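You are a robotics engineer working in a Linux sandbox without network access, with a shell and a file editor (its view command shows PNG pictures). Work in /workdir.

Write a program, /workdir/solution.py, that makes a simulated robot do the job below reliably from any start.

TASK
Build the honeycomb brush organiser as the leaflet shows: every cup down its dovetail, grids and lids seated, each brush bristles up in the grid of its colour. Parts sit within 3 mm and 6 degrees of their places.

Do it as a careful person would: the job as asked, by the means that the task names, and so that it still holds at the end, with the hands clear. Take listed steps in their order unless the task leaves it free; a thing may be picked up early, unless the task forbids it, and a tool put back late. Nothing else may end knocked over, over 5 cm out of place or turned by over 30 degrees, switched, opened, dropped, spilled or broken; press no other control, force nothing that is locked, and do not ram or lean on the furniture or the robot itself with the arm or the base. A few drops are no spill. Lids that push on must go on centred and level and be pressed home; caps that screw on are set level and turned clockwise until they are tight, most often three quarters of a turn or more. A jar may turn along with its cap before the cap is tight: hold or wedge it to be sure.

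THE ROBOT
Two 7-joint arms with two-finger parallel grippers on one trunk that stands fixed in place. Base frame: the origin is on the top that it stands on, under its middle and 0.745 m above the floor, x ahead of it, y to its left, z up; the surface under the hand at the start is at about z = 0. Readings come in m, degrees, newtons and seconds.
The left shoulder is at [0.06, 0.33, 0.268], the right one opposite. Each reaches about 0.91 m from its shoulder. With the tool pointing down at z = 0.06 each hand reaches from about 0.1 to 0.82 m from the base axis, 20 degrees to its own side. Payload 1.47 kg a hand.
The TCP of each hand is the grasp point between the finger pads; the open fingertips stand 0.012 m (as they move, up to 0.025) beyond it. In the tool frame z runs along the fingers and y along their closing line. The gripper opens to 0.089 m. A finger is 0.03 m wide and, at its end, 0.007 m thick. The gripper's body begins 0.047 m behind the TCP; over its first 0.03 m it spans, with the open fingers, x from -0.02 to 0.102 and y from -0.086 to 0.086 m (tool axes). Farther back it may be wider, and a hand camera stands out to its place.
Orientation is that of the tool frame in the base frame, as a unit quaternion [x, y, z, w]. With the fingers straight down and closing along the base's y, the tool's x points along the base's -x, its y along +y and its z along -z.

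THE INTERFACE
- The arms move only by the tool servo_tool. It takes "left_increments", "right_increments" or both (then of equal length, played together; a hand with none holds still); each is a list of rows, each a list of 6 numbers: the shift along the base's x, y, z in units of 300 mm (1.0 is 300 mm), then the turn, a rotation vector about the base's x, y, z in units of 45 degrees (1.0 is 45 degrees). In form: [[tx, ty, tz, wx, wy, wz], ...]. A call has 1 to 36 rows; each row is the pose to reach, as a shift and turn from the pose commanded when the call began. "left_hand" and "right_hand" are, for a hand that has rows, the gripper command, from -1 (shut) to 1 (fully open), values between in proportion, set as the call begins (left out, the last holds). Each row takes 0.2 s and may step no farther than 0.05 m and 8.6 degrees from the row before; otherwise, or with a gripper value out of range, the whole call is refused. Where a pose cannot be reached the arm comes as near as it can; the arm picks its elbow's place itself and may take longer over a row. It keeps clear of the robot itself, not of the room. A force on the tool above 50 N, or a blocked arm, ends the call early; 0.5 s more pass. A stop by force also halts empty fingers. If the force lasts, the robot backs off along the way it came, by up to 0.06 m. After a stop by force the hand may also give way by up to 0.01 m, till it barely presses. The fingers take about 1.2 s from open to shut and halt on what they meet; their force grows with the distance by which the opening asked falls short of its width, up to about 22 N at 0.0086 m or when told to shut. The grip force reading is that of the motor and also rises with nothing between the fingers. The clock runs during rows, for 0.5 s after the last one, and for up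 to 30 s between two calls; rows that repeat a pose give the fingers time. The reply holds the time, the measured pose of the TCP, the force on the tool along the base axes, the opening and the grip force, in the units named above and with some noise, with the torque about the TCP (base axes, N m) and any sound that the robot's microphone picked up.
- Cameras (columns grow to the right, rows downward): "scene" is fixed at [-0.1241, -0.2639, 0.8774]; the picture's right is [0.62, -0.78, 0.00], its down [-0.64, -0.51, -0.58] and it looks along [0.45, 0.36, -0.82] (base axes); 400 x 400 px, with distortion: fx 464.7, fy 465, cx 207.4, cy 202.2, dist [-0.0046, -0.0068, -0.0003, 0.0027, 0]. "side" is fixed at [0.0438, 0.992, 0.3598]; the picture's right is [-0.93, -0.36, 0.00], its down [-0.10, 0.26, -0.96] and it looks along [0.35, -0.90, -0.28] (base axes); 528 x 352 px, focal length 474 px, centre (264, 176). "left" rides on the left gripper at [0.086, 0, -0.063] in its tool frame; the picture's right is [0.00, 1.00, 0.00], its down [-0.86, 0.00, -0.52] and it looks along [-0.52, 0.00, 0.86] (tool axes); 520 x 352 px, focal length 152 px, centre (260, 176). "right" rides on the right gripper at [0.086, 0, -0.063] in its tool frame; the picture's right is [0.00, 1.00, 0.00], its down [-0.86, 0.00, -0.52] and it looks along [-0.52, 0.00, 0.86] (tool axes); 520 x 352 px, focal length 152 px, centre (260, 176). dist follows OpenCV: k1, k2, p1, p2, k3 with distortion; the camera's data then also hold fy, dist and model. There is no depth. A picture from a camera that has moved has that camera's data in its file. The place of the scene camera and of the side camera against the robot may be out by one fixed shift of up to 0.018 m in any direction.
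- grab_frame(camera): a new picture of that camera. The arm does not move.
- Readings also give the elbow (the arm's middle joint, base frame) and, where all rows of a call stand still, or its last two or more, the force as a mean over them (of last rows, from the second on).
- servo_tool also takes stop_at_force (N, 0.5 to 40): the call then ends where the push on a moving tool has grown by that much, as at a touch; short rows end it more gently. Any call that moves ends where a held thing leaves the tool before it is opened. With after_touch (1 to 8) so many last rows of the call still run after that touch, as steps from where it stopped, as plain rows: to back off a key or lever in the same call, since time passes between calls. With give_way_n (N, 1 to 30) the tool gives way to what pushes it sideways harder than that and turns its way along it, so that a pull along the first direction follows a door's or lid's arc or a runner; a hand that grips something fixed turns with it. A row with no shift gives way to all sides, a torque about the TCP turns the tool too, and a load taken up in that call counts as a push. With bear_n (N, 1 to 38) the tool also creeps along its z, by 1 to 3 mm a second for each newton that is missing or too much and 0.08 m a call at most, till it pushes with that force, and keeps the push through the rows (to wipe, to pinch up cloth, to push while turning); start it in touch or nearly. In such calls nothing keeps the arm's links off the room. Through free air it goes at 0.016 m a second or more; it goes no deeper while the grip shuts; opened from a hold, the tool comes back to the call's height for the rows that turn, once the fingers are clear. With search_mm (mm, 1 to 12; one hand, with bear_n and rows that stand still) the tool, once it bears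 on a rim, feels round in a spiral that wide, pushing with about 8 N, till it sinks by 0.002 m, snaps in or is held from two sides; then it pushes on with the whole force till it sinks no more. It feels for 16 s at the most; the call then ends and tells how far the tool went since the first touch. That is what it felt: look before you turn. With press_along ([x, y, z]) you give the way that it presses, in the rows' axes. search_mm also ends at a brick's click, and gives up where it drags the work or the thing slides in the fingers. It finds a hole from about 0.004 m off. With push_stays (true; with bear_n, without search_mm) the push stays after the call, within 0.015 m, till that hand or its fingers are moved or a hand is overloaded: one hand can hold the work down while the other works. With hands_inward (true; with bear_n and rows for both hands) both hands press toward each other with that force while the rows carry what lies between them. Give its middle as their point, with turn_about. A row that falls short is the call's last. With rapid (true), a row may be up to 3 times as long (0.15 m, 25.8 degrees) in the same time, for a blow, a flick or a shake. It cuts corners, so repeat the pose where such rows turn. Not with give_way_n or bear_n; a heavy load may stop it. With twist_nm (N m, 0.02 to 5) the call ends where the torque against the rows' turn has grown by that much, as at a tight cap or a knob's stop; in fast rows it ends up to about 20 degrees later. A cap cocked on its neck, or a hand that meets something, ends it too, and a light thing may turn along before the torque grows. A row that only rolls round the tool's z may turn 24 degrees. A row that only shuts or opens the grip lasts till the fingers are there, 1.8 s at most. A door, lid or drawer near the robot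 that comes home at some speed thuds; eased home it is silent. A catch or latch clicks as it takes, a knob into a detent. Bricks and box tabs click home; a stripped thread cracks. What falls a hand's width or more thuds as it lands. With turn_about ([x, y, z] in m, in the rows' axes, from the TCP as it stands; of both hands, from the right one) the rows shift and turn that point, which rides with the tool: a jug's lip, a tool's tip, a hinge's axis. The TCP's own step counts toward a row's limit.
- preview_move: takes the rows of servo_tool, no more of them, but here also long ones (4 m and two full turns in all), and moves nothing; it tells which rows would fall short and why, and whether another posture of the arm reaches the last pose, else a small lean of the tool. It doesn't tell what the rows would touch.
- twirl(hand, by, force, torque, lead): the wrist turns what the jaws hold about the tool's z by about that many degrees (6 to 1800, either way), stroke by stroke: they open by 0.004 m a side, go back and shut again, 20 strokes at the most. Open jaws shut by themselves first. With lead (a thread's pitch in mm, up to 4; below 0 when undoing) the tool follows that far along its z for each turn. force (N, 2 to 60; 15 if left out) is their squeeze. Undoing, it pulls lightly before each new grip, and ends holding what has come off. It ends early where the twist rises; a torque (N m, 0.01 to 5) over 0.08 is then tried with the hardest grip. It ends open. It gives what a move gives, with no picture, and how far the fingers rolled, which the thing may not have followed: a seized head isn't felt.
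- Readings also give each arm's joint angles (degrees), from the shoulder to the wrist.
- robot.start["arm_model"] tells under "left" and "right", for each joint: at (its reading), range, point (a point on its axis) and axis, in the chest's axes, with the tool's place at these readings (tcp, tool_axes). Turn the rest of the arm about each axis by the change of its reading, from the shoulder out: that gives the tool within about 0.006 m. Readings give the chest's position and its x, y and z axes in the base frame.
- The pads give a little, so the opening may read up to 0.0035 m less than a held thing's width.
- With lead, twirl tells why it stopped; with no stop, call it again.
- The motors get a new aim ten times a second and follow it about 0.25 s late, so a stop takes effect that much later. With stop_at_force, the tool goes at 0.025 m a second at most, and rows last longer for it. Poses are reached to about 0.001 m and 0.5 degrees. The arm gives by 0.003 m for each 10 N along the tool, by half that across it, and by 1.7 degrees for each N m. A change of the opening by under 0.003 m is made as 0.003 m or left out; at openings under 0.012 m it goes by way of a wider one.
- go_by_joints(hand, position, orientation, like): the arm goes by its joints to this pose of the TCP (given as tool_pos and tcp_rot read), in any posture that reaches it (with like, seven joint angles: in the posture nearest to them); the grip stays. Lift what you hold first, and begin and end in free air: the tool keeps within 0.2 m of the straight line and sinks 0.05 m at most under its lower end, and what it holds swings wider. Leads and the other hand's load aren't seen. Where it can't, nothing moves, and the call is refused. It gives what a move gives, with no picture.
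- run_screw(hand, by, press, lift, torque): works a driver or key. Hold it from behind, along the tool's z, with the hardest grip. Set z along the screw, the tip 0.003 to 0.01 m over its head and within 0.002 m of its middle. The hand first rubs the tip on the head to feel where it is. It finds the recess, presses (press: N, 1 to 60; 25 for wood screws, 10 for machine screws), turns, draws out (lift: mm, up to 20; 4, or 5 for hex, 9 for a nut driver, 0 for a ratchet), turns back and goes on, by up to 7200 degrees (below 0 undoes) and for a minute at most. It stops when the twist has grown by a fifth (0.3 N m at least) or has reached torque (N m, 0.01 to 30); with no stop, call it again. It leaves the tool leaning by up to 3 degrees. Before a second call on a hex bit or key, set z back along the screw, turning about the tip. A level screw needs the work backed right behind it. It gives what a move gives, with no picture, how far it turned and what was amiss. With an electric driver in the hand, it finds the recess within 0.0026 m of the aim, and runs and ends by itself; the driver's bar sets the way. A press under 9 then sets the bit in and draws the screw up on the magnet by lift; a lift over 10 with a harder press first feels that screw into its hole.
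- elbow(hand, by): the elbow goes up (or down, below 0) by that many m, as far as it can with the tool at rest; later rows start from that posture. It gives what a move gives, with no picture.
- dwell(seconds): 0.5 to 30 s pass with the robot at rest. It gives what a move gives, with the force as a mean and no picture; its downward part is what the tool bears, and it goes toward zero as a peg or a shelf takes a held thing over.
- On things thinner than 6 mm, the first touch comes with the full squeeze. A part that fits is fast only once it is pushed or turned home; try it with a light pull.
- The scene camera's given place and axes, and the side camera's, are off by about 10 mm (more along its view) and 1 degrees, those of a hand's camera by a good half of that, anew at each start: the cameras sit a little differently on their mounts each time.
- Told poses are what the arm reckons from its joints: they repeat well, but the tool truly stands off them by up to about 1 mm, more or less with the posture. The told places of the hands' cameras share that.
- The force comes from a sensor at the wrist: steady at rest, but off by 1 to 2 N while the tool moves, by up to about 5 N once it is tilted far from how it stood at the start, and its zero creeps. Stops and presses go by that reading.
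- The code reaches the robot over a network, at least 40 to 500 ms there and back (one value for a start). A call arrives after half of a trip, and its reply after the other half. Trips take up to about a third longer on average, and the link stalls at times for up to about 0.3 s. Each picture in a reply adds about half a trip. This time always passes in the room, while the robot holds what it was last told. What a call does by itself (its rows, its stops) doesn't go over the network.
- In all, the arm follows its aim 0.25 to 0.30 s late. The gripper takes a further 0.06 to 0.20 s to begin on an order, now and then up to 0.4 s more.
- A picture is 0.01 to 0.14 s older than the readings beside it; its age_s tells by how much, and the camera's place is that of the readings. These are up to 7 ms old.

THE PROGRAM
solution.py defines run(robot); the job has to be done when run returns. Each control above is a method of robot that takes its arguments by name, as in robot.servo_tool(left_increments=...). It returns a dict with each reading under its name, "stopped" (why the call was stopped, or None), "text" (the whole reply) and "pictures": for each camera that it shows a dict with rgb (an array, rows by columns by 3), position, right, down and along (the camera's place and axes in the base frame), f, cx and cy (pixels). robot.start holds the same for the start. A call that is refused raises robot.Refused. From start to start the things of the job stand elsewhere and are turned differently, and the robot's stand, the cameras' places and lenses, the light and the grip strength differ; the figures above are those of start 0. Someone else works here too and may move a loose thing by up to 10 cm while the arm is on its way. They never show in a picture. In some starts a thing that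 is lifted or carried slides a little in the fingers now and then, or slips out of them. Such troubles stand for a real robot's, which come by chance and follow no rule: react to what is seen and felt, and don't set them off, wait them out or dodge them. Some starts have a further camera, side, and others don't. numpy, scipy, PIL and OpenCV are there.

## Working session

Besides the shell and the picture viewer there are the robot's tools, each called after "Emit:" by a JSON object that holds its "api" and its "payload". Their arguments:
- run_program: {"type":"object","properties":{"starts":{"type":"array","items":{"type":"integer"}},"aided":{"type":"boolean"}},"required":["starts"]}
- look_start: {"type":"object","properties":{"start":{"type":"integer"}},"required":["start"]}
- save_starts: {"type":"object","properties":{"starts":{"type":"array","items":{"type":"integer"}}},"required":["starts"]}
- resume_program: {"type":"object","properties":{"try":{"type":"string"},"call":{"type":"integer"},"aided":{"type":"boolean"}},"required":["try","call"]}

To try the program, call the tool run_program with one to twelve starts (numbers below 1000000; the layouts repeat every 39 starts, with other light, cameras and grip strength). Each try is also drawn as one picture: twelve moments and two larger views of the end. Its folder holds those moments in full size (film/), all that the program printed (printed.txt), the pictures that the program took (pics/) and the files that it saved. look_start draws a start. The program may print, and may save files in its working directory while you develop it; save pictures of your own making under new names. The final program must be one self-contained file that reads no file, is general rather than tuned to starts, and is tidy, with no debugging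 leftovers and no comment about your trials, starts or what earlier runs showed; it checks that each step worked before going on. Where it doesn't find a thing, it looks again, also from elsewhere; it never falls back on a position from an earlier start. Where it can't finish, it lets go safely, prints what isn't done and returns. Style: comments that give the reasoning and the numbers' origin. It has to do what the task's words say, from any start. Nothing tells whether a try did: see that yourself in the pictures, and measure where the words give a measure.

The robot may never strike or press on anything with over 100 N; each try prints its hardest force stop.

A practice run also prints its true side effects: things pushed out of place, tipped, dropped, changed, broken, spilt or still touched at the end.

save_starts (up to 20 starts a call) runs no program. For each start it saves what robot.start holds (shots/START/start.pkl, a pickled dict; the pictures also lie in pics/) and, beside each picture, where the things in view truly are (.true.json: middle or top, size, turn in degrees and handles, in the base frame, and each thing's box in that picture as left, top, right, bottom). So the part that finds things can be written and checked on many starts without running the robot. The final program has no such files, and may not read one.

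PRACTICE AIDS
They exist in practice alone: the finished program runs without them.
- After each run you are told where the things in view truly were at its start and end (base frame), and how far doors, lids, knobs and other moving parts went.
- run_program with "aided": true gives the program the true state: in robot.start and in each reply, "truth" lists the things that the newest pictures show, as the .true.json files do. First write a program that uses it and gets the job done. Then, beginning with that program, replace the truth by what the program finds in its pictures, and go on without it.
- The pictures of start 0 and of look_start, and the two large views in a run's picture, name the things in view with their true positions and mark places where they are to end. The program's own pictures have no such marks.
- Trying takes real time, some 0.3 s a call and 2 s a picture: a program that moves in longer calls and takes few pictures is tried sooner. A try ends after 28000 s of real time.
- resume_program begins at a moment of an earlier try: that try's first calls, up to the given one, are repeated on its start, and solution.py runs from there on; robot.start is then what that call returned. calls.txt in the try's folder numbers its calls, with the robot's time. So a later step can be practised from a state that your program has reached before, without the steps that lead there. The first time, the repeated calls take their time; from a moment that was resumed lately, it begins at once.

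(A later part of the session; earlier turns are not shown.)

```bash
cd /workdir && ls && wc -l src/*.py && cat src/h_job.py | sed -n 1,330p
```

```text
__pycache__
build.sh
pics
py
runs
shots
solution.py
src
src_bak_020
src_bak_021
src_bak_022
src_bak_023
src_bak_024
src_bak_027
src_bak_029
src_bak_030
src_bak_031
src_bak_033
src_bak_034
start0
tools
v
   114 src/a_geometry.py
   331 src/b_shapes.py
   286 src/c_vision.py
   186 src/d_arm.py
   384 src/e_finding.py
   206 src/f_world.py
   424 src/g_planner.py
   722 src/h_job.py
  2653 total


# ----------------------------------------------------------------------------
# The organiser, as the leaflet shows it.
# ----------------------------------------------------------------------------
class Slot:
    """A place in the organiser, given from the part that carries it. period: the turn after which a part is alike."""

    def __init__(self, kind, base, offset, period):
        self.kind, self.base, self.offset, self.period = kind, base, offset, period
        self.thing = None

    @property
    def pose(self):
        return self.base.thing.pose @ self.offset

    @property
    def depth(self):
        """How far a part goes down from where it would land if it missed."""
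        if self.kind in BRUSHES:
            return LID_TOP - self.offset[2, 3]
        return HUB_TOP - PLATE_TOP if self.kind in CUPS else PLUG

    def targets(self):
        """The part's equal poses, each with its cost. The last cup's neighbours leave the fingers no
        room to take it all the way: it is let go with its rail wholly in the dovetail."""
        if self.kind in CUPS:
            return [(self.pose, 0)] + [(lifted(self.pose, lift), 1 + 100 * lift) for lift in (0.014, 0.017, 0.020)]
        return [(self.pose @ spin(z=turn), 0) for turn in range(0, 360, self.period)]

    def feelers(self, outward, ahead, misses):
        """The offsets at which to try for the opening, given the ways out from the hub and toward the camera."""
        if self.kind in CUPS:       # not farther out, where the rail would pass its slot by
            way, steps = outward, [(0, 0), (-1.8, 0), (0, 1.8), (0, -1.8)]
        elif self.kind in COVERS:   # a plug finds its way from 1.2 mm off; a picture errs most along the line of sight
            way, steps = ahead, [(0, 0), (-1.7, 0), (1.7, 0), (-3.4, 0), (3.4, 0)]
            steps += itertools.product((-0.9, 0.9, -2.6, 2.6), (-1.5, 1.5))
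        else:                       # a hole takes a tip from 3.3 mm off; after a first miss, the tip is measured again
            way, steps = ahead, [(0, 0), (3.5, 0), (-3.5, 0), (0, 3.5), (0, -3.5)][:5 if misses else 1]
        return [(heading(bearing(way)) * along + heading(bearing(way) + 90) * across) / 1000 for along, across in steps]

    def distance(self, place):
        """How far the middle of a part at place is from where it belongs."""
        middle = UP * SHAPES[self.kind].middle[2]
        return np.linalg.norm(apply(place, middle) - apply(self.pose, middle))

    def settle(self, views, others):
        """Fit a part within the play that it has in this place. From a single start, the fit might
        take the inner edge of a cup's 2.5 mm wall for the outer."""
        shape, lean = SHAPES[self.kind], 1 if self.kind in BRUSHES else 0.01
        starts = [self.pose @ shift(*aside) for aside in [(0, 0), *polygon(0.002, 4)]]
        fits = [refine(shape, start, views, others, (1, 1, 0.01, lean, lean, 1.5), NARROW) for start in starts]
        fits = [fit for fit in fits if self.distance(fit.pose) < 0.004] or [judge(shape, self.pose, views, others)]
        return max(fits, key=lambda fit: fit.support - 15 * self.distance(fit.pose))    # the nearer, in a near tie

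    def seat(self, thing):
        self.thing, thing.slot = thing, self

    def vacate(self):
        self.thing.slot, self.thing = None, None


def leaflet_steps(stand):
    """The leaflet's steps, each a list of slots. Angles are about the hub: 0 is to the right, 90 the back."""
    root = Slot("stand", None, None, 60)
    root.seat(stand)
    cups = {angle: Slot(kind, root, spin(z=angle) @ shift(SEAT_RADIUS, 0, PLATE_TOP) @ spin(z=180), 360)
            for kind, angles in (("tall", (60, 120)), ("medium", (0, 180)), ("low", (240, 300))) for angle in angles}
    covers = [Slot(kind, cups[angle], shift(z=CUP_HEIGHT[cups[angle].kind] - PLUG) @ spin(z=180 - angle),
                   60 if kind == "lid" else 120)
              for kind, angle in (("lid", 240), ("lid", 300), ("lid", 0), ("lid", 180), ("black grid", 120), ("purple grid", 60))]
    floor = CUP_FLOOR + PLUG - CUP_HEIGHT["tall"]
    brushes = [Slot(grid.kind.replace("grid", "brush"), grid, pose(heading(hole) * HOLE_RING + UP * floor), 15)
               for grid in covers[4:] for hole in HOLE_ANGLES]
    return [[slot for slot in cups.values() if slot.kind == kind] for kind in CUPS] + [covers, brushes]


def resting_places(thing, spots):
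    """Poses, with their costs, in which a part can be put down to be taken anew: upright if the hand
    can manage it, else as near to that as will do, and not turned as it was the last times."""
    if thing.kind in CUPS:      # on its side, it lies on a flat other than the rail's
        ways = [(0, 0, 0)] + [(90, roll, 4) for roll in (60, 120, 180, 240, 300) if tilt_of(thing.pose) > 45]
    elif thing.kind in COVERS:  # from 60 degrees it drops back onto its plug; at 72 it stands on edge, at 141 on its knob
        ways = [(0, 0, 0)] + [(tilt, roll, tilt / 15) for tilt in (25, 45, 60, 72, 141) for roll in range(0, 360, 30)
                              if tilt < tilt_of(thing.pose) + 5]
    else:
        ways = [(90, roll, 0) for roll in range(0, 360, 15)]
    places = []
    for (rank, spot), (tilt, roll, cost), yaw in itertools.product(enumerate(spots), ways, range(0, 360, 45)):
        place = pose(spot, rotation((0, 0, yaw)) @ rotation((0, tilt, 0)) @ rotation((0, 0, roll))) @ shift(*-thing.shape.middle)
        cost += 0.3 * rank + 2 * sum(gap_between(place, earlier)[1] < 25 for earlier in thing.rested)
        places.append((lifted(place, -apply(place, thing.shape.skin)[:, 2].min()), cost))
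    return places


# ----------------------------------------------------------------------------
# The job.
# ----------------------------------------------------------------------------
TRIES = 9           # for one slot; putting a part down to take it anew counts as one
ROUNDS = 3          # of building and inspecting
TOUCH = 5           # N: well above the 1 to 2 N by which the reading is off in motion


class Job:
    def __init__(self, robot):
        self.arms = [Arm(robot, "left"), Arm(robot, "right")]
        self.world = World(functools.partial(robot.dwell, seconds=0.5))
        self.planner = Planner(self.world, self.arms)
        self.busy = self.arms[1]    # the one arm that is not at rest
        self.steps, self.doubtful = [], []
        self.scans = 0
        self.lost_at = None         # where a part was last known that has gone from there

    # Getting about.
    def use(self, arm):
        if arm is not self.busy:
            self.travel(self.planner.rests[self.busy])
            self.busy = arm

    def move(self, arm, goal, near):
        """Swing the arm to goal, in a posture near the given one."""
        self.use(arm)
        joints = arm.solve(goal, near)
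        stops = arm.allows(joints) and self.planner.route(arm, goal, joints)
        log("travel", arm.name, show(goal), np.round(joints).astype(int).tolist() if stops else None, stops and len(stops)) #DEV
        if not stops:
            raise Unreachable("the %s arm has no clear way to its goal" % arm.name)
        for stop in stops:
            before = arm.tool, arm.joints
            try:
                arm.swing(goal if stop is stops[-1] else arm.forward(stop)[0], stop)
            except Blocked:     # go back the way it came, and keep away from there
                self.planner.bumps.append(arm.links(arm.joints)[2][-1])
                arm.swing(*before)
                raise

    def travel(self, station, goal=None):
        """Go to a station, or to a goal above it; one that proves out of reach is not planned for again."""
        try:
            self.move(station.arm, station.tool if goal is None else goal, station.joints)
        except Unreachable:
            self.planner.refused.append(station)
            raise

    def rise(self, arm, stand_off=0.0):
        """Draw the hand back along its fingers, then lift it above the things."""
        backed = arm.aim @ shift(z=-stand_off)
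        goal = self.planner.above(backed, arm.gap, self.planner.space(arm.held), load_of(arm.held, arm.grasp))
        if stand_off:
            arm.glide(backed, 0.06)
        if gap_between(goal, backed)[0] > 0.002:
            arm.glide(goal, 0.1)

    def peek(self, arm, point, height, back, sides, pitch):
        """A picture from a viewpoint, as a list: empty if the arm cannot get there."""
        station = self.planner.viewpoint(arm, point, height, back, sides, pitch)
        with contextlib.suppress(Unreachable):
            if station:
                self.travel(station)
                return [arm.look()]
        return []

    def look_round(self, arm, point, count=3, back=0.08, pitch=5):
        """Pictures of a point from several sides. The lens is wide: the hand need not come nearer than 0.26 m to its foot."""
        way = (point - arm.shoulder) * (1, 1, 0)
        point = point + unit(way) * max(0, 0.26 - np.linalg.norm(way))
        outward = bearing(way) + 25 * (self.scans % 3)
        sides = np.linspace(-120, 120, count) * (1 if (arm.joints[6] > 0) == (arm.name == "right") else -1)
        return [view for side in sides
                for view in self.peek(arm, point, 0.25, back, outward + side + np.array([0, 25, -25]), pitch)]

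    def look_over(self, arm, point):
        """The same from above and then aslant, which shows heights and how the brushes lean."""
        return self.look_round(arm, point, 3) + self.look_round(arm, point, 4, 0.17, -15)

    def nearer_arm(self, point):
        return self.busy if self.busy.held else self.arms[int(point[1] < -0.05)]

    # Finding things.
    def scan(self, arm):
        """Pictures from 0.3 m up, in a zigzag over the arm's half of the table. Each new scan takes other places."""
        ys = np.arange(0.1, 0.7, 0.08) if arm.name == "left" else np.arange(-0.36, 0.1, 0.08)
        views = []
        for k, y in enumerate(ys + 0.02 * (self.scans // 2 % 4)):
            point = np.array([0.25 if (k + self.scans) % 2 else 0.41, y, 0])
            views += self.peek(arm, point, 0.3, 0, bearing(arm.shoulder - point) + np.array([35, -35, 80, -80]), 15)
        return views

    def calibrate(self, arm, middle, views):
        """Take the hub from four sides and slants, and fit the camera's place on the hand to that."""
        outward = bearing(middle - arm.shoulder)
        stances = (120, 10, 0.02, 0.29), (40, -25, 0.07, 0.23), (-40, 0, 0.05, 0.275), (-120, -25, 0.09, 0.23)
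        for side, pitch, back, height in stances:
            side *= 1 if arm.name == "left" else -1
            # Where the robot itself is in the way, the view is turned a little or taken from farther out.
            for aside, turn in itertools.product(((0, 0, 0), (0.05, 0, 0), (0.05, -0.05, 0), (0.1, -0.05, 0)), (0, 30, -30)):
                taken = self.peek(arm, middle + aside, height, back, [outward + side + turn], pitch)
                views += taken
                if taken:
                    break
        fits = [(view, find_stand([view], middle, 0.025)) for view in views
                if view.arm is arm and np.linalg.norm((view.camera[:3, 3] - middle)[:2]) < 0.2]
        sightings = [(view, fit.pose) for view, fit in fits if fit]
        if len(sightings) < 2:
            raise Setback("the %s camera does not see the stand well enough" % arm.name)
        if self.world.stand:
            fit = calibrate(arm, sightings, self.world.stand.pose, 0.7)
        else:
            start = upright(np.median([place[:3, 3] for _, place in sightings], axis=0) * (1, 1, 0), yaw_of(sightings[-1][1]))
            fit = calibrate(arm, sightings, start, 10)
        log("calibrated", arm.name, len(sightings), "%.2f" % fit.support, show(fit.pose), diff(np.eye(4), arm.camera_error), "height %.1f" % (arm.height_error * 1000)) #DEV
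        if fit.support < 0.45:
            arm.correct(np.eye(4), 0.0)
            raise Setback("the %s camera's views of the stand do not agree" % arm.name)
        return fit.pose

    def survey(self):
        """Find the stand, calibrate both cameras on it, and find the leaflet and the parts."""
        left, right = self.arms
        self.world.things.clear()
        self.world.stand = None
        views = self.scan(left)
        fits = [find_stand([view], view.camera[:3, 3], 0.16) for view in views if view.camera[1, 3] < 0.45]
        fit = max(filter(None, fits), key=lambda fit: fit.support * np.sqrt(fit.seen), default=None)
        if not fit:
            raise Setback("the stand is not in sight")
        place = self.calibrate(left, fit.pose[:3, 3] * (1, 1, 0), views)
        # The stand is alike from six sides. Its back, for the tall cups, is the side away from the robot.
        self.world.stand = self.world.add("stand", like_turn(place, spin(z=-90)))
        views += self.scan(right)
        self.calibrate(right, place[:3, 3], views)
        leaflet = find_leaflet(views)
        if not leaflet:
            raise Setback("the leaflet is not in sight")
        self.world.add("leaflet", leaflet.pose)
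        self.world.note_table(views)
        self.steps = leaflet_steps(self.world.stand)
        self.world.seek(views, CUPS + COVERS)
        self.report() #DEV
        brushes = self.world.of_kind(*BRUSHES)
        if brushes and any(map(self.world.missing, BRUSHES)):     # in their rack they hide each other
            self.search_near(np.mean([brush.middle for brush in brushes], axis=0), ())
        if any(map(self.world.missing, KIT)):
            self.search_table(CUPS + COVERS)

    def report(self): #DEV
        log("world", "; ".join(t.kind + show(t.pose) + (str(t.votes.round().astype(int).tolist()) if t.kind in CUPS else "") for t in self.world.things), "missing", [k for k in KIT if self.world.missing(k)]) #DEV

    def search_table(self, may_lie):
        self.scans += 1
        views = [view for arm in (self.busy, self.planner.other(self.busy)) for view in self.scan(arm)]
        self.world.review(views)
        self.world.seek(views, may_lie)
        self.report() #DEV

    def search_near(self, point, may_lie=KIT):
        """Look for missing parts round a point: someone may have moved one by 0.1 m, or it fell there."""
        views = self.look_round(self.nearer_arm(point), point, 4)
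        self.world.review(views)
        self.world.seek(views, may_lie, point, 0.15)
        self.report() #DEV

    def lose(self, thing, why):
        self.world.things.remove(thing)
        self.lost_at = thing.middle
        raise Setback("the %s %s" % (thing.kind, why))

    def sight(self, arm, thing):
        """Settle a loose part's pose in a new picture."""
        view, others, before = arm.look(), self.world.bodies(thing), thing.pose
        slack = (2, 2, 1, 1.5, 1.5, 0.01) if thing.kind in BRUSHES else (3, 3, 2, 3, 3, 4)
        fit = refine(fitting_shape(thing.kind), thing.pose, [view], others, slack)
        log("sight", thing.kind, "%.2f %d" % (fit.support, fit.seen), "like %.2f" % likeness(thing.kind, fit.pose, [view], others), diff(before, fit.pose)) #DEV
        if fit.support < REFUTED or has_other_colour(thing.kind, fit.pose, [view], others):
            self.lose(thing, "is not where it was")
        # One picture tells a thin rod's distance to 1 mm, half as well as the earlier ones from several sides.
        if thing.kind not in BRUSHES or np.linalg.norm(apply(fit.pose, thing.shape.middle) - thing.middle) > 0.0025:
            thing.pose = fit.pose
        if thing.kind in CUPS:
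            thing.weigh([view], others)
            log("rail", thing.votes.round().astype(int).tolist()) #DEV
        if gap_between(before, thing.pose)[1] > 20:
            raise Setback("the %s is turned otherwise than it seemed" % thing.kind)

    def study(self, cup):
        """Make sure of a cup's rail and mouth: look along one that lies, and from all round if doubt remains."""
        arm, others = self.nearer_arm(cup.middle), self.world.bodies(cup)
        for end in (0, 180) if lies(cup.pose) else ():
            sides = bearing(cup.pose[:3, 2]) % 180 + end + np.array([0, 20, -20, 40, -40])
            cup.weigh(self.peek(arm, cup.middle, 0.2, 0.19, sides, -15), others)
            log("ends", show(cup.pose), cup.votes.round().astype(int).tolist()) #DEV
        if cup.in_doubt:
            cup.weigh(self.look_round(arm, cup.middle), others)
            log("more rail", cup.votes.round().astype(int).tolist()) #DEV

    def follow_stand(self, arm, view):
        if not self.world.track_stand([view]):
            self.rise(arm)
            self.world.track_stand(self.look_round(arm, self.world.stand.pose[:3, 3]), search_round=True)
            raise Setback("the stand is not where it was")

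    def sight_held(self, arm, view):
        """Measure how the part sits in the fingers. Tells whether that is sure; a brush's tip has to be where expected."""
        thing, grasp = arm.held, arm.grasp
        if arm.gap < grasp.width - 0.005:
            raise Setback("the fingers have closed further")
        if thing.kind in BRUSHES and not grasp.firm:     # held square on, it lies along the picture's edge
            return False
        before = view.tool @ inverse(grasp.taken) #DEV
        if thing.kind in BRUSHES:
            thing.pose, tip = fit_held_brush(thing.shape, view, grasp.tool)
            sure = tip is not None and abs(tip) < 0.002
        else:
            # Each fit starts anew from how the part was taken, so that the pictures' errors do not add up.
            fit, slid = fit_held(thing.shape, view, grasp.taken, 5 if thing.kind in COVERS else 0.7)
            thing.pose, sure = fit.pose, fit.support > REFUTED
            if slid:
                grasp.taken = inverse(fit.pose) @ view.tool
                log("slid") #DEV
        log("held", thing.kind, diff(inverse(view.tool) @ before, inverse(view.tool) @ thing.pose), truly(thing)) #DEV
        grasp.tool = inverse(thing.pose) @ view.tool
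        return sure

    def show_held(self, arm):
        """Hold the part at other places until it stands out against what lies behind it. Tells whether it did."""
        start, joints, sure = arm.aim, arm.joints, False
        aside = np.cross(UP, start[:3, 0])
        for rise, across in ((0.04, 0), (0.02, 0.05), (0.02, -0.05), (0.08, 0), (0.06, 0.1), (0.06, -0.1)):
            with contextlib.suppress(Unreachable):
                if not sure:
```

```bash
cd /workdir && sed -n 330,722p src/h_job.py
```

```text
                if not sure:
                    self.move(arm, pose(UP * rise + unit(aside) * across) @ start, joints)
                    sure = self.sight_held(arm, arm.look())
        self.move(arm, start, joints)
        return sure

    # Taking and leaving parts.
    def pick(self, thing, grasp, station):
        arm = station.arm

        def backed():
            return thing.pose @ grasp.tool @ shift(z=-grasp.stand_off)

        self.travel(station, self.planner.above(lifted(backed(), 0.04), grasp.opening, self.planner.space()))
        arm.set_gap(grasp.opening)
        self.sight(arm, thing)
        if not arm.can_follow([backed(), thing.pose @ grasp.tool]):
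            self.planner.refused.append(station)
            raise Unreachable("the %s hand cannot get down to the %s" % (arm.name, thing.kind))
        arm.glide(backed(), 0.1)
        self.sight(arm, thing)
        if gap_between(arm.tool, backed())[0] > 0.0015:
            arm.glide(backed())
        left = arm.probe(thing.pose @ grasp.tool, TOUCH)
        log("down", diff(thing.pose @ grasp.tool, arm.tool), arm.force) #DEV
        if left > 0.003:
            self.planner.blocked.append(thing.pose @ grasp.tool)
            self.rise(arm, grasp.stand_off)
            self.lose(thing, "or something beside it stopped the fingers")
        arm.set_gap(0)
        log("grip %.4f" % arm.gap, arm.force) #DEV
        if not -0.0045 < arm.gap - grasp.width < 0.003:     # the pads give by up to 3.5 mm
            arm.set_gap(grasp.opening)
            self.rise(arm, grasp.stand_off)
            self.lose(thing, "is not between the fingers")
        # The jaws centre the part, whatever the pictures said.
        held = inverse(arm.tool) @ thing.pose
        held[1, 3] = inverse(grasp.tool)[1, 3]
        held[:3, :3] = grasp.tool[:3, :3].T
        arm.held, arm.grasp = thing, copy.copy(grasp)
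        arm.grasp.tool = arm.grasp.taken = inverse(held)
        self.rise(arm)

    def let_go(self, arm):
        thing, grasp = arm.held, arm.grasp
        thing.pose = arm.tool @ inverse(grasp.tool)
        arm.held = None
        arm.set_gap(grasp.width + RELEASE)
        self.rise(arm, grasp.stand_off)
        return thing

    def way_to_rest(self, thing, slot):
        """The way to a free spot of the table: if it can be had, to one from which the part can be taken
        on to its slot; else to one at which it can be stood up; else to any."""
        space = self.planner.space(thing)
        places = [(place, cost) for place, cost in resting_places(thing, self.world.free_spots(thing))
                  if thing.kind not in BRUSHES or space.round_points(apply(place, thing.shape.skin[::4]), 0.03) > 0.02]
        goals = [([place for place in places if tilt_of(place[0]) < 1][:16], False)]
        if slot and slot.kind == thing.kind:
            goals.insert(0, (slot.targets(), True))
        for targets, firm in goals:
            holds = self.planner.holds(thing, targets, firm)
            way = holds and self.planner.transfer([thing], places, self.busy, False, holds)
            if way:
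                return way
        return self.planner.transfer([thing], places, self.busy, False)

    def shove(self, thing, station, push):
        arm = station.arm
        self.travel(station, self.planner.above(station.tool, 0, self.planner.space()))
        arm.set_gap(0)
        if arm.probe(station.tool, 3) < 0.003:
            arm.probe(pose(push) @ station.tool, 3)
        self.planner.blocked.append(station.tool)   # if the part is still there, this way is of no use
        self.rise(arm)
        self.lose(thing, "had to be pushed into the open")

    def put_down(self, arm, slot=None):
        thing, way = arm.held, self.way_to_rest(arm.held, slot)
        if not way:
            return self.let_down(arm)
        _, grasp, _, _, station = way
        place = station.tool @ inverse(grasp.tool)
        log("put down", thing.kind, show(place)) #DEV
        self.travel(station, self.planner.above(station.tool, arm.gap, self.planner.space(thing), load_of(thing, grasp)))
        sure = self.sight_held(arm, arm.look())
        station.check(place @ grasp.tool)
        if sure:
            arm.glide(lifted(place @ grasp.tool, 0.025), 0.1)
        arm.probe(lifted(place @ grasp.tool, -0.001), 3)
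        self.let_go(arm)
        thing.rested.append(place)
        self.sight(arm, thing)

    def let_down(self, arm):
        """Where the grip allows no planned rest: lower the hand as it is onto a free spot, by touch, and let go."""
        thing, load = arm.held, load_of(arm.held, arm.grasp)
        log("LET DOWN", thing.kind, show(arm.grasp.tool @ spin(x=180))) #DEV
        for spot in self.world.free_spots(thing):
            goal = self.planner.above(pose(spot, arm.aim[:3, :3]), arm.gap, self.planner.space(thing), load)
            with contextlib.suppress(Unreachable):
                self.move(arm, goal, arm.joints)
                break
        arm.probe(lifted(arm.aim, -lowest(arm.aim, arm.gap, load)), 3)
        self.let_go(arm)
        self.lose(thing, "had to be put down unmeasured")

    def aim_at(self, arm, slot):
        """Measure the held part and its place in one picture, so that the camera's errors cancel."""
        view = arm.look()
        sure = self.sight_held(arm, view)
        self.follow_stand(arm, view)
        base = slot.base.thing
        if base is not self.world.stand:
            fit = slot.base.settle([view], self.world.bodies(base))
            log("base %.2f %d" % (fit.support, fit.seen), diff(base.pose, fit.pose), truly(Thing(base.kind, fit.pose))) #DEV
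            if fit.support > PLAUSIBLE and fit.seen > 15:
                # A grid is seen so much aslant that the picture is worth no more than the knowledge of its seat.
                base.pose = between(slot.base.pose, fit.pose, 0.5 if slot.kind in BRUSHES else 1)
        return sure

    def insert(self, slot, k, station, misses):
        arm = station.arm
        thing, space = arm.held, self.planner.space(arm.held)
        lift = slot.targets()[k][0][2, 3] - slot.pose[2, 3]

        def over(height, out=0.0):
            """The tool's pose with the part at height above its seat, and that far out from the hub."""
            outward = unit((slot.pose - self.world.stand.pose)[:3, 3] * (1, 1, 0))
            return pose(UP * (height - lift) + outward * out) @ slot.targets()[k][0] @ arm.grasp.tool

        self.travel(station, self.planner.above(station.tool, arm.gap, space, load_of(thing, arm.grasp)))
        if not (self.aim_at(arm, slot) or self.show_held(arm) or thing.kind in BRUSHES):
            raise Setback("the %s does not show in the fingers as it should" % thing.kind)
        station.check(over(lift))
        # Wait just above what borders on the way down; a cover, higher, so as not to hide its cup.
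        wait = space.top(slot.pose[:3, 3], 0.009 if slot.kind in BRUSHES else 0.036) + 0.007 - slot.pose[2, 3]
        wait = max(wait, 0.042 * (slot.kind in COVERS))
        # A neighbour may lean 3 mm into the way. So cups and covers come down farther out, and move in at the last.
        out = 0.006 * (slot.kind not in BRUSHES)
        if not arm.can_follow([over(wait, out), over(lift)]):
            self.planner.refused.append(station)
            raise Unreachable("the %s hand cannot get down to the stand" % arm.name)
        for _ in range(3):
            arm.glide(over(wait, out), 0.08)
            self.aim_at(arm, slot)
            station.check(over(lift))
            distance, angle = gap_between(arm.tool, over(wait, out))
            if distance < 0.002 and angle < 1.5:
                break
        entry = slot.depth + 0.006
        if arm.probe(over(entry, out), TOUCH) > 0.004:
            raise Setback("something is in the way of the %s" % thing.kind)
        for aside in slot.feelers(unit((over(0, 1) - over(0))[:3, 3]), arm.aim[:3, 0], misses):
            arm.settle(pose(aside) @ over(entry))
            log("entry", np.round(aside * 1000, 1), diff(over(entry), arm.tool), arm.force) #DEV
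            if (self.lower_brush if slot.kind in BRUSHES else self.push_home)(arm, slot, over(lift)):
                break
            arm.glide(lifted(arm.aim, over(entry)[2, 3] - arm.aim[2, 3]))
        else:
            raise Setback("the %s does not find its way in" % thing.kind)
        self.let_go(arm)
        view = arm.look()
        self.follow_stand(arm, view)
        # Taking a part out again is the greater risk, so one picture alone does not condemn it.
        if not (self.is_seated(thing, slot, [view]) or self.is_seated(thing, slot, self.look_over(arm, thing.middle))):
            thing.votes[:], self.lost_at = 0, thing.middle
            raise Setback("the %s is not seated" % thing.kind)
        slot.seat(thing)

    def push_home(self, arm, slot, seat):
        """Lower a cup or cover until it bears, with the tool about at seat. False if it does not enter."""
        def short():
            return arm.tool[2, 3] - seat[2, 3]

        def height():
            return (arm.tool @ inverse(arm.grasp.tool))[2, 3] - slot.pose[2, 3]

        def guided():
            """A cup with its whole rail in the dovetail slides home by itself, however it binds in the hand."""
            return slot.kind in CUPS and height() < HUB_TOP - PLATE_TOP - RAIL_TOP + 0.003

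        def lower(force, **options):
            arm.probe(lifted(arm.aim, seat[2, 3] - beyond - arm.aim[2, 3]), force, **options)
            log("lower", force, diff(seat, arm.tool), arm.force) #DEV

        # One camera judges heights to 3 mm. So aim that far past the seat, unless the part is to be let go above it.
        beyond = 0.003 * (height() - short() < 0.005)
        lower(TOUCH)
        if height() > slot.depth - 0.003:
            lower(2 * TOUCH)        # enough for a chamfer to push a cup along its play
        if height() > slot.depth - 0.003:
            return False
        # What has entered and rubs is pushed harder, the hand yielding sideways so that it does not bind.
        if short() > 0.0015 or slot.kind in COVERS:
            lower(12, give_way_n=2)
        if short() > 0.003 and not guided():
            lower(25, give_way_n=2)
        if short() > 0.0045 and slot.kind in COVERS:     # it has only dipped in on one side
            return False
        if short() > 0.0045 and not guided() or np.linalg.norm((arm.tool - seat)[:2, 3]) > 0.005:
            raise Setback("the %s does not go down into its place" % slot.kind)
        return True

    def lower_brush(self, arm, slot, seat):
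        """Lower a brush onto the cup's floor. False if it lands on the grid instead."""
        def lower(height, *touch, **options):
            arm.probe(lifted(arm.aim, seat[2, 3] + height - arm.aim[2, 3]), *touch, **options)
            log("lower", touch, diff(seat, arm.tool), arm.force) #DEV
            return arm.tool[2, 3] - seat[2, 3] - height < 0.004

        # A stop takes 0.25 s. At 8 mm a second the push stays so light that the brush does not pivot in the fingers.
        if not lower(slot.depth - 0.009, 3, 0.008):
            return False
        if not (lower(0.003, TOUCH) or lower(0.003, 2 * TOUCH, give_way_n=1.5)):
            raise Setback("the %s does not go down into its place" % slot.kind)
        lower(-0.002, 2.5, 0.005)       # a brush that drops the last millimetre may come to lean
        return True

    def is_seated(self, thing, slot, views):
        """Measure a part against its place. Once in, its fit holds it within 1.5 mm, and the pictures add up to 2.5 mm."""
        others, brush = self.world.bodies(thing), thing.kind in BRUSHES
        # It lies anywhere between where it was let go and its seat.
        fall = thing.pose[2, 3] - slot.pose[2, 3]
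        free = max((refine(thing.shape, lifted(thing.pose, -drop), views, others, (2, 2, 3, 3, 3, 0.01 if brush else 3))
                    for drop in np.linspace(fall, 0, int(abs(fall) / 0.004) + 1)), key=lambda fit: fit.support)
        home = slot.settle(views, others)
        angle = tilt_of(free.pose) if brush else gap_between(like_turn(free.pose, slot.pose, slot.period), slot.pose)[1]
        near = slot.distance(free.pose) < 0.004 and angle < 5
        middle = shift(*thing.shape.middle * UP) #DEV
        log("seated?", thing.kind, "%.2f %d" % (free.support, free.seen), diff(slot.pose @ middle, like_turn(free.pose, slot.pose, slot.period) @ middle), "home %.2f" % home.support, diff(slot.pose @ middle, home.pose @ middle)) #DEV
        # A fit that strays counts only if it is clearly the better. Thin brushes, which hide each other, bear least.
        seated = max(home.support, free.support) > PLAUSIBLE - 0.1 * brush and (near or home.support > free.support - 0.06)
        if seated and thing.kind in CUPS:   # it has to be mouth up, and a rail that shows on an outer side is not in the dovetail
            rail = sum(rail_votes(thing.kind, home.pose, view, others) for view in views)
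            mouth = sum(mouth_vote(thing.kind, home.pose, view, others) for view in views)
            log("rail after", rail.round().astype(int).tolist(), "mouth %.0f" % mouth) #DEV
            seated = rail[2:5].max() < SURE and mouth > -SURE / 2
        if seated or free.support > PLAUSIBLE:
            thing.pose = (home if seated else free).pose
        return seated

    # The order of work.
    def in_the_way(self, slot):
        """Loose parts that lie in a slot or over it."""
        reach = 0.012 if slot.kind in BRUSHES else 0.036
        return [thing for thing in self.world.loose() if thing is not self.busy.held
                and np.hypot(*(thing.skin - slot.pose[:3, 3]).T[:2]).min() < reach]

    def fetch(self, slot):
        """Take a part for the slot; failing that, one that has to be put elsewhere first."""
        if self.lost_at is not None:
            point, self.lost_at = self.lost_at, None
            self.search_near(point)
        for thing in self.in_the_way(slot):     # one that slipped, or was doubted, may be in its place after all
            if thing.kind == slot.kind and self.is_seated(thing, slot, self.look_over(self.arms[0], thing.middle)):
                return slot.seat(thing)
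        if not self.world.loose(slot.kind):
            self.search_table([slot.kind])
        parts, blockers = self.world.loose(slot.kind), self.in_the_way(slot)
        if not parts:
            raise Setback("no %s is in sight" % slot.kind)
        for cup in parts if slot.kind in CUPS else ():
            self.study(cup)
        way = self.planner.transfer([part for part in parts if set(blockers) <= {part}], slot.targets(), self.busy)
        for thing in blockers + parts:
            way = way or self.way_to_rest(thing, slot)
        for thing in [] if way else blockers + parts:
            push = (lies(thing.pose) or thing.kind not in BRUSHES) and self.planner.shove(thing)
            if push:
                log("SHOVE", thing.kind, show(thing.pose), show(push[0].tool), push[1]) #DEV
                self.shove(thing, *push)
        for thing in self.world.loose(*CUPS, *COVERS):      # a neighbour may be what leaves no room
            if thing not in parts and min(np.linalg.norm(thing.middle - part.middle) for part in parts) < 0.1:
                way = way or self.way_to_rest(thing, slot)
        if not way:
            self.search_near(parts[0].middle)
            raise Setback("no grasp fits a %s" % slot.kind)
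        thing, grasp, station = way[:3]
        end = way[4] #DEV
        log("PICK", thing.kind, show(thing.pose), station.arm.name, "grasp", show(grasp.tool @ spin(x=180)), "cost %.1f %.1f %.1f" % (grasp.cost, station.cost, end.cost), "F" * int(station.joints[5] < 0), "to", show(end.tool @ inverse(grasp.tool))) #DEV
        self.pick(thing, grasp, station)

    def deliver(self, slot, misses):
        """Fit the held part. Where that is not on, or has failed again and again, put it down to take it anew."""
        arm = self.busy
        patience = 1 if arm.held.in_doubt else 4    # a cup whose rail was hidden may be turned wrongly
        way = (arm.held.kind == slot.kind and misses < patience and not self.in_the_way(slot)
               and self.planner.transfer([arm.held], slot.targets(), arm))
        if way:
            self.insert(slot, way[3], way[4], misses)
        elif misses < patience + 2:
            self.put_down(arm, slot)
        else:
            self.let_down(arm)

    def recover(self):
        """After a setback: learn whether the hand still holds its part, and lift it clear."""
        arm = self.busy
        if arm.held:
            arm.set_gap(0)
            if arm.gap < 0.004:
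                self.world.things.remove(arm.held)
                self.lost_at, arm.held = arm.tool[:3, 3], None
                print("The part has slipped out of the fingers.")
        self.rise(arm)

    def attempt(self, step):
        try:
            step()
            return True
        except (Setback, ValueError) as setback:    # a fit that has nothing to go by fails with the latter
            print("Setback: %s." % setback)
            if isinstance(setback, ValueError): print("CRASH", _tb.format_exc()) #DEV
            self.count = getattr(self, "count", 0) + 1 #DEV
            if self.count > 22: raise SystemError("dev abort") #DEV
        try:
            self.recover()
        except Setback as setback:
            print("Setback: %s." % setback)
        return False

    def fill(self, slot):
        misses = 0
        for _ in range(TRIES):
            if slot.thing or not slot.base.thing:
                return
            if not self.busy.held:
                misses = 0
                self.attempt(lambda: self.fetch(slot))
            if self.busy.held:
                misses += not self.attempt(lambda: self.deliver(slot, misses))

    def slots(self):
        return [slot for step in self.steps for slot in step]

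    def inspect(self):
        """Look the organiser over from all round, and take up again what is out of its place."""
        middle = self.world.stand.pose[:3, 3]
        views = self.look_over(self.arms[0], middle)
        if not (self.world.track_stand(views) or self.world.track_stand(views, search_round=True)):
            raise Setback("the stand is not where it was")
        self.doubtful = []
        for slot in reversed(self.slots()):
            thing = slot.thing
            if (thing and judge(thing.shape, thing.pose, views, self.world.bodies(thing)).seen > 25
                    and not self.is_seated(thing, slot, views)):
                if any(other.thing and other.base is slot for other in self.slots()):
                    self.doubtful.append(slot)      # it carries others, which sit well
                else:
                    slot.vacate()
                    thing.votes[:], self.lost_at = 0, middle

    def empty_hand(self):
        for step in (self.put_down, self.put_down, self.let_down, self.let_down):
            if self.busy.held:
                self.attempt(lambda: step(self.busy))

    def work(self):
        while not self.attempt(self.survey) and self.scans < 2:
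            self.scans += 1
        for _ in range(ROUNDS if self.steps else 0):
            for step in self.steps:
                for slot in self.planner.order([slot for slot in step if slot.base.thing and not slot.thing]):
                    self.fill(slot)
            self.empty_hand()
            self.attempt(self.inspect)
            if all(slot.thing for slot in self.slots()):
                break

    def finish(self):
        self.attempt(self.recover)
        self.empty_hand()
        self.attempt(lambda: self.travel(self.planner.rests[self.busy]))
        undone = [slot.kind for slot in self.slots() if not slot.thing or slot in self.doubtful]
        if not self.steps:
            print("Not done: nothing is built, as the stand or the leaflet was not found.")
        elif undone:
            print("Not done: these parts are not in their places: %s." % ", ".join(undone))
        else:
            print("Done: all 18 parts are in their places.")


def run(robot):
    job = Job(robot)
    global JOB; JOB = job #DEV
    try:
        job.work()
    except Exception as error:      # whatever it is, the hands have to let go and get clear
        print("The work broke off: %r." % error)
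        print("CRASH", _tb.format_exc()) #DEV
    job.count = -9 #DEV
    job.finish()
```

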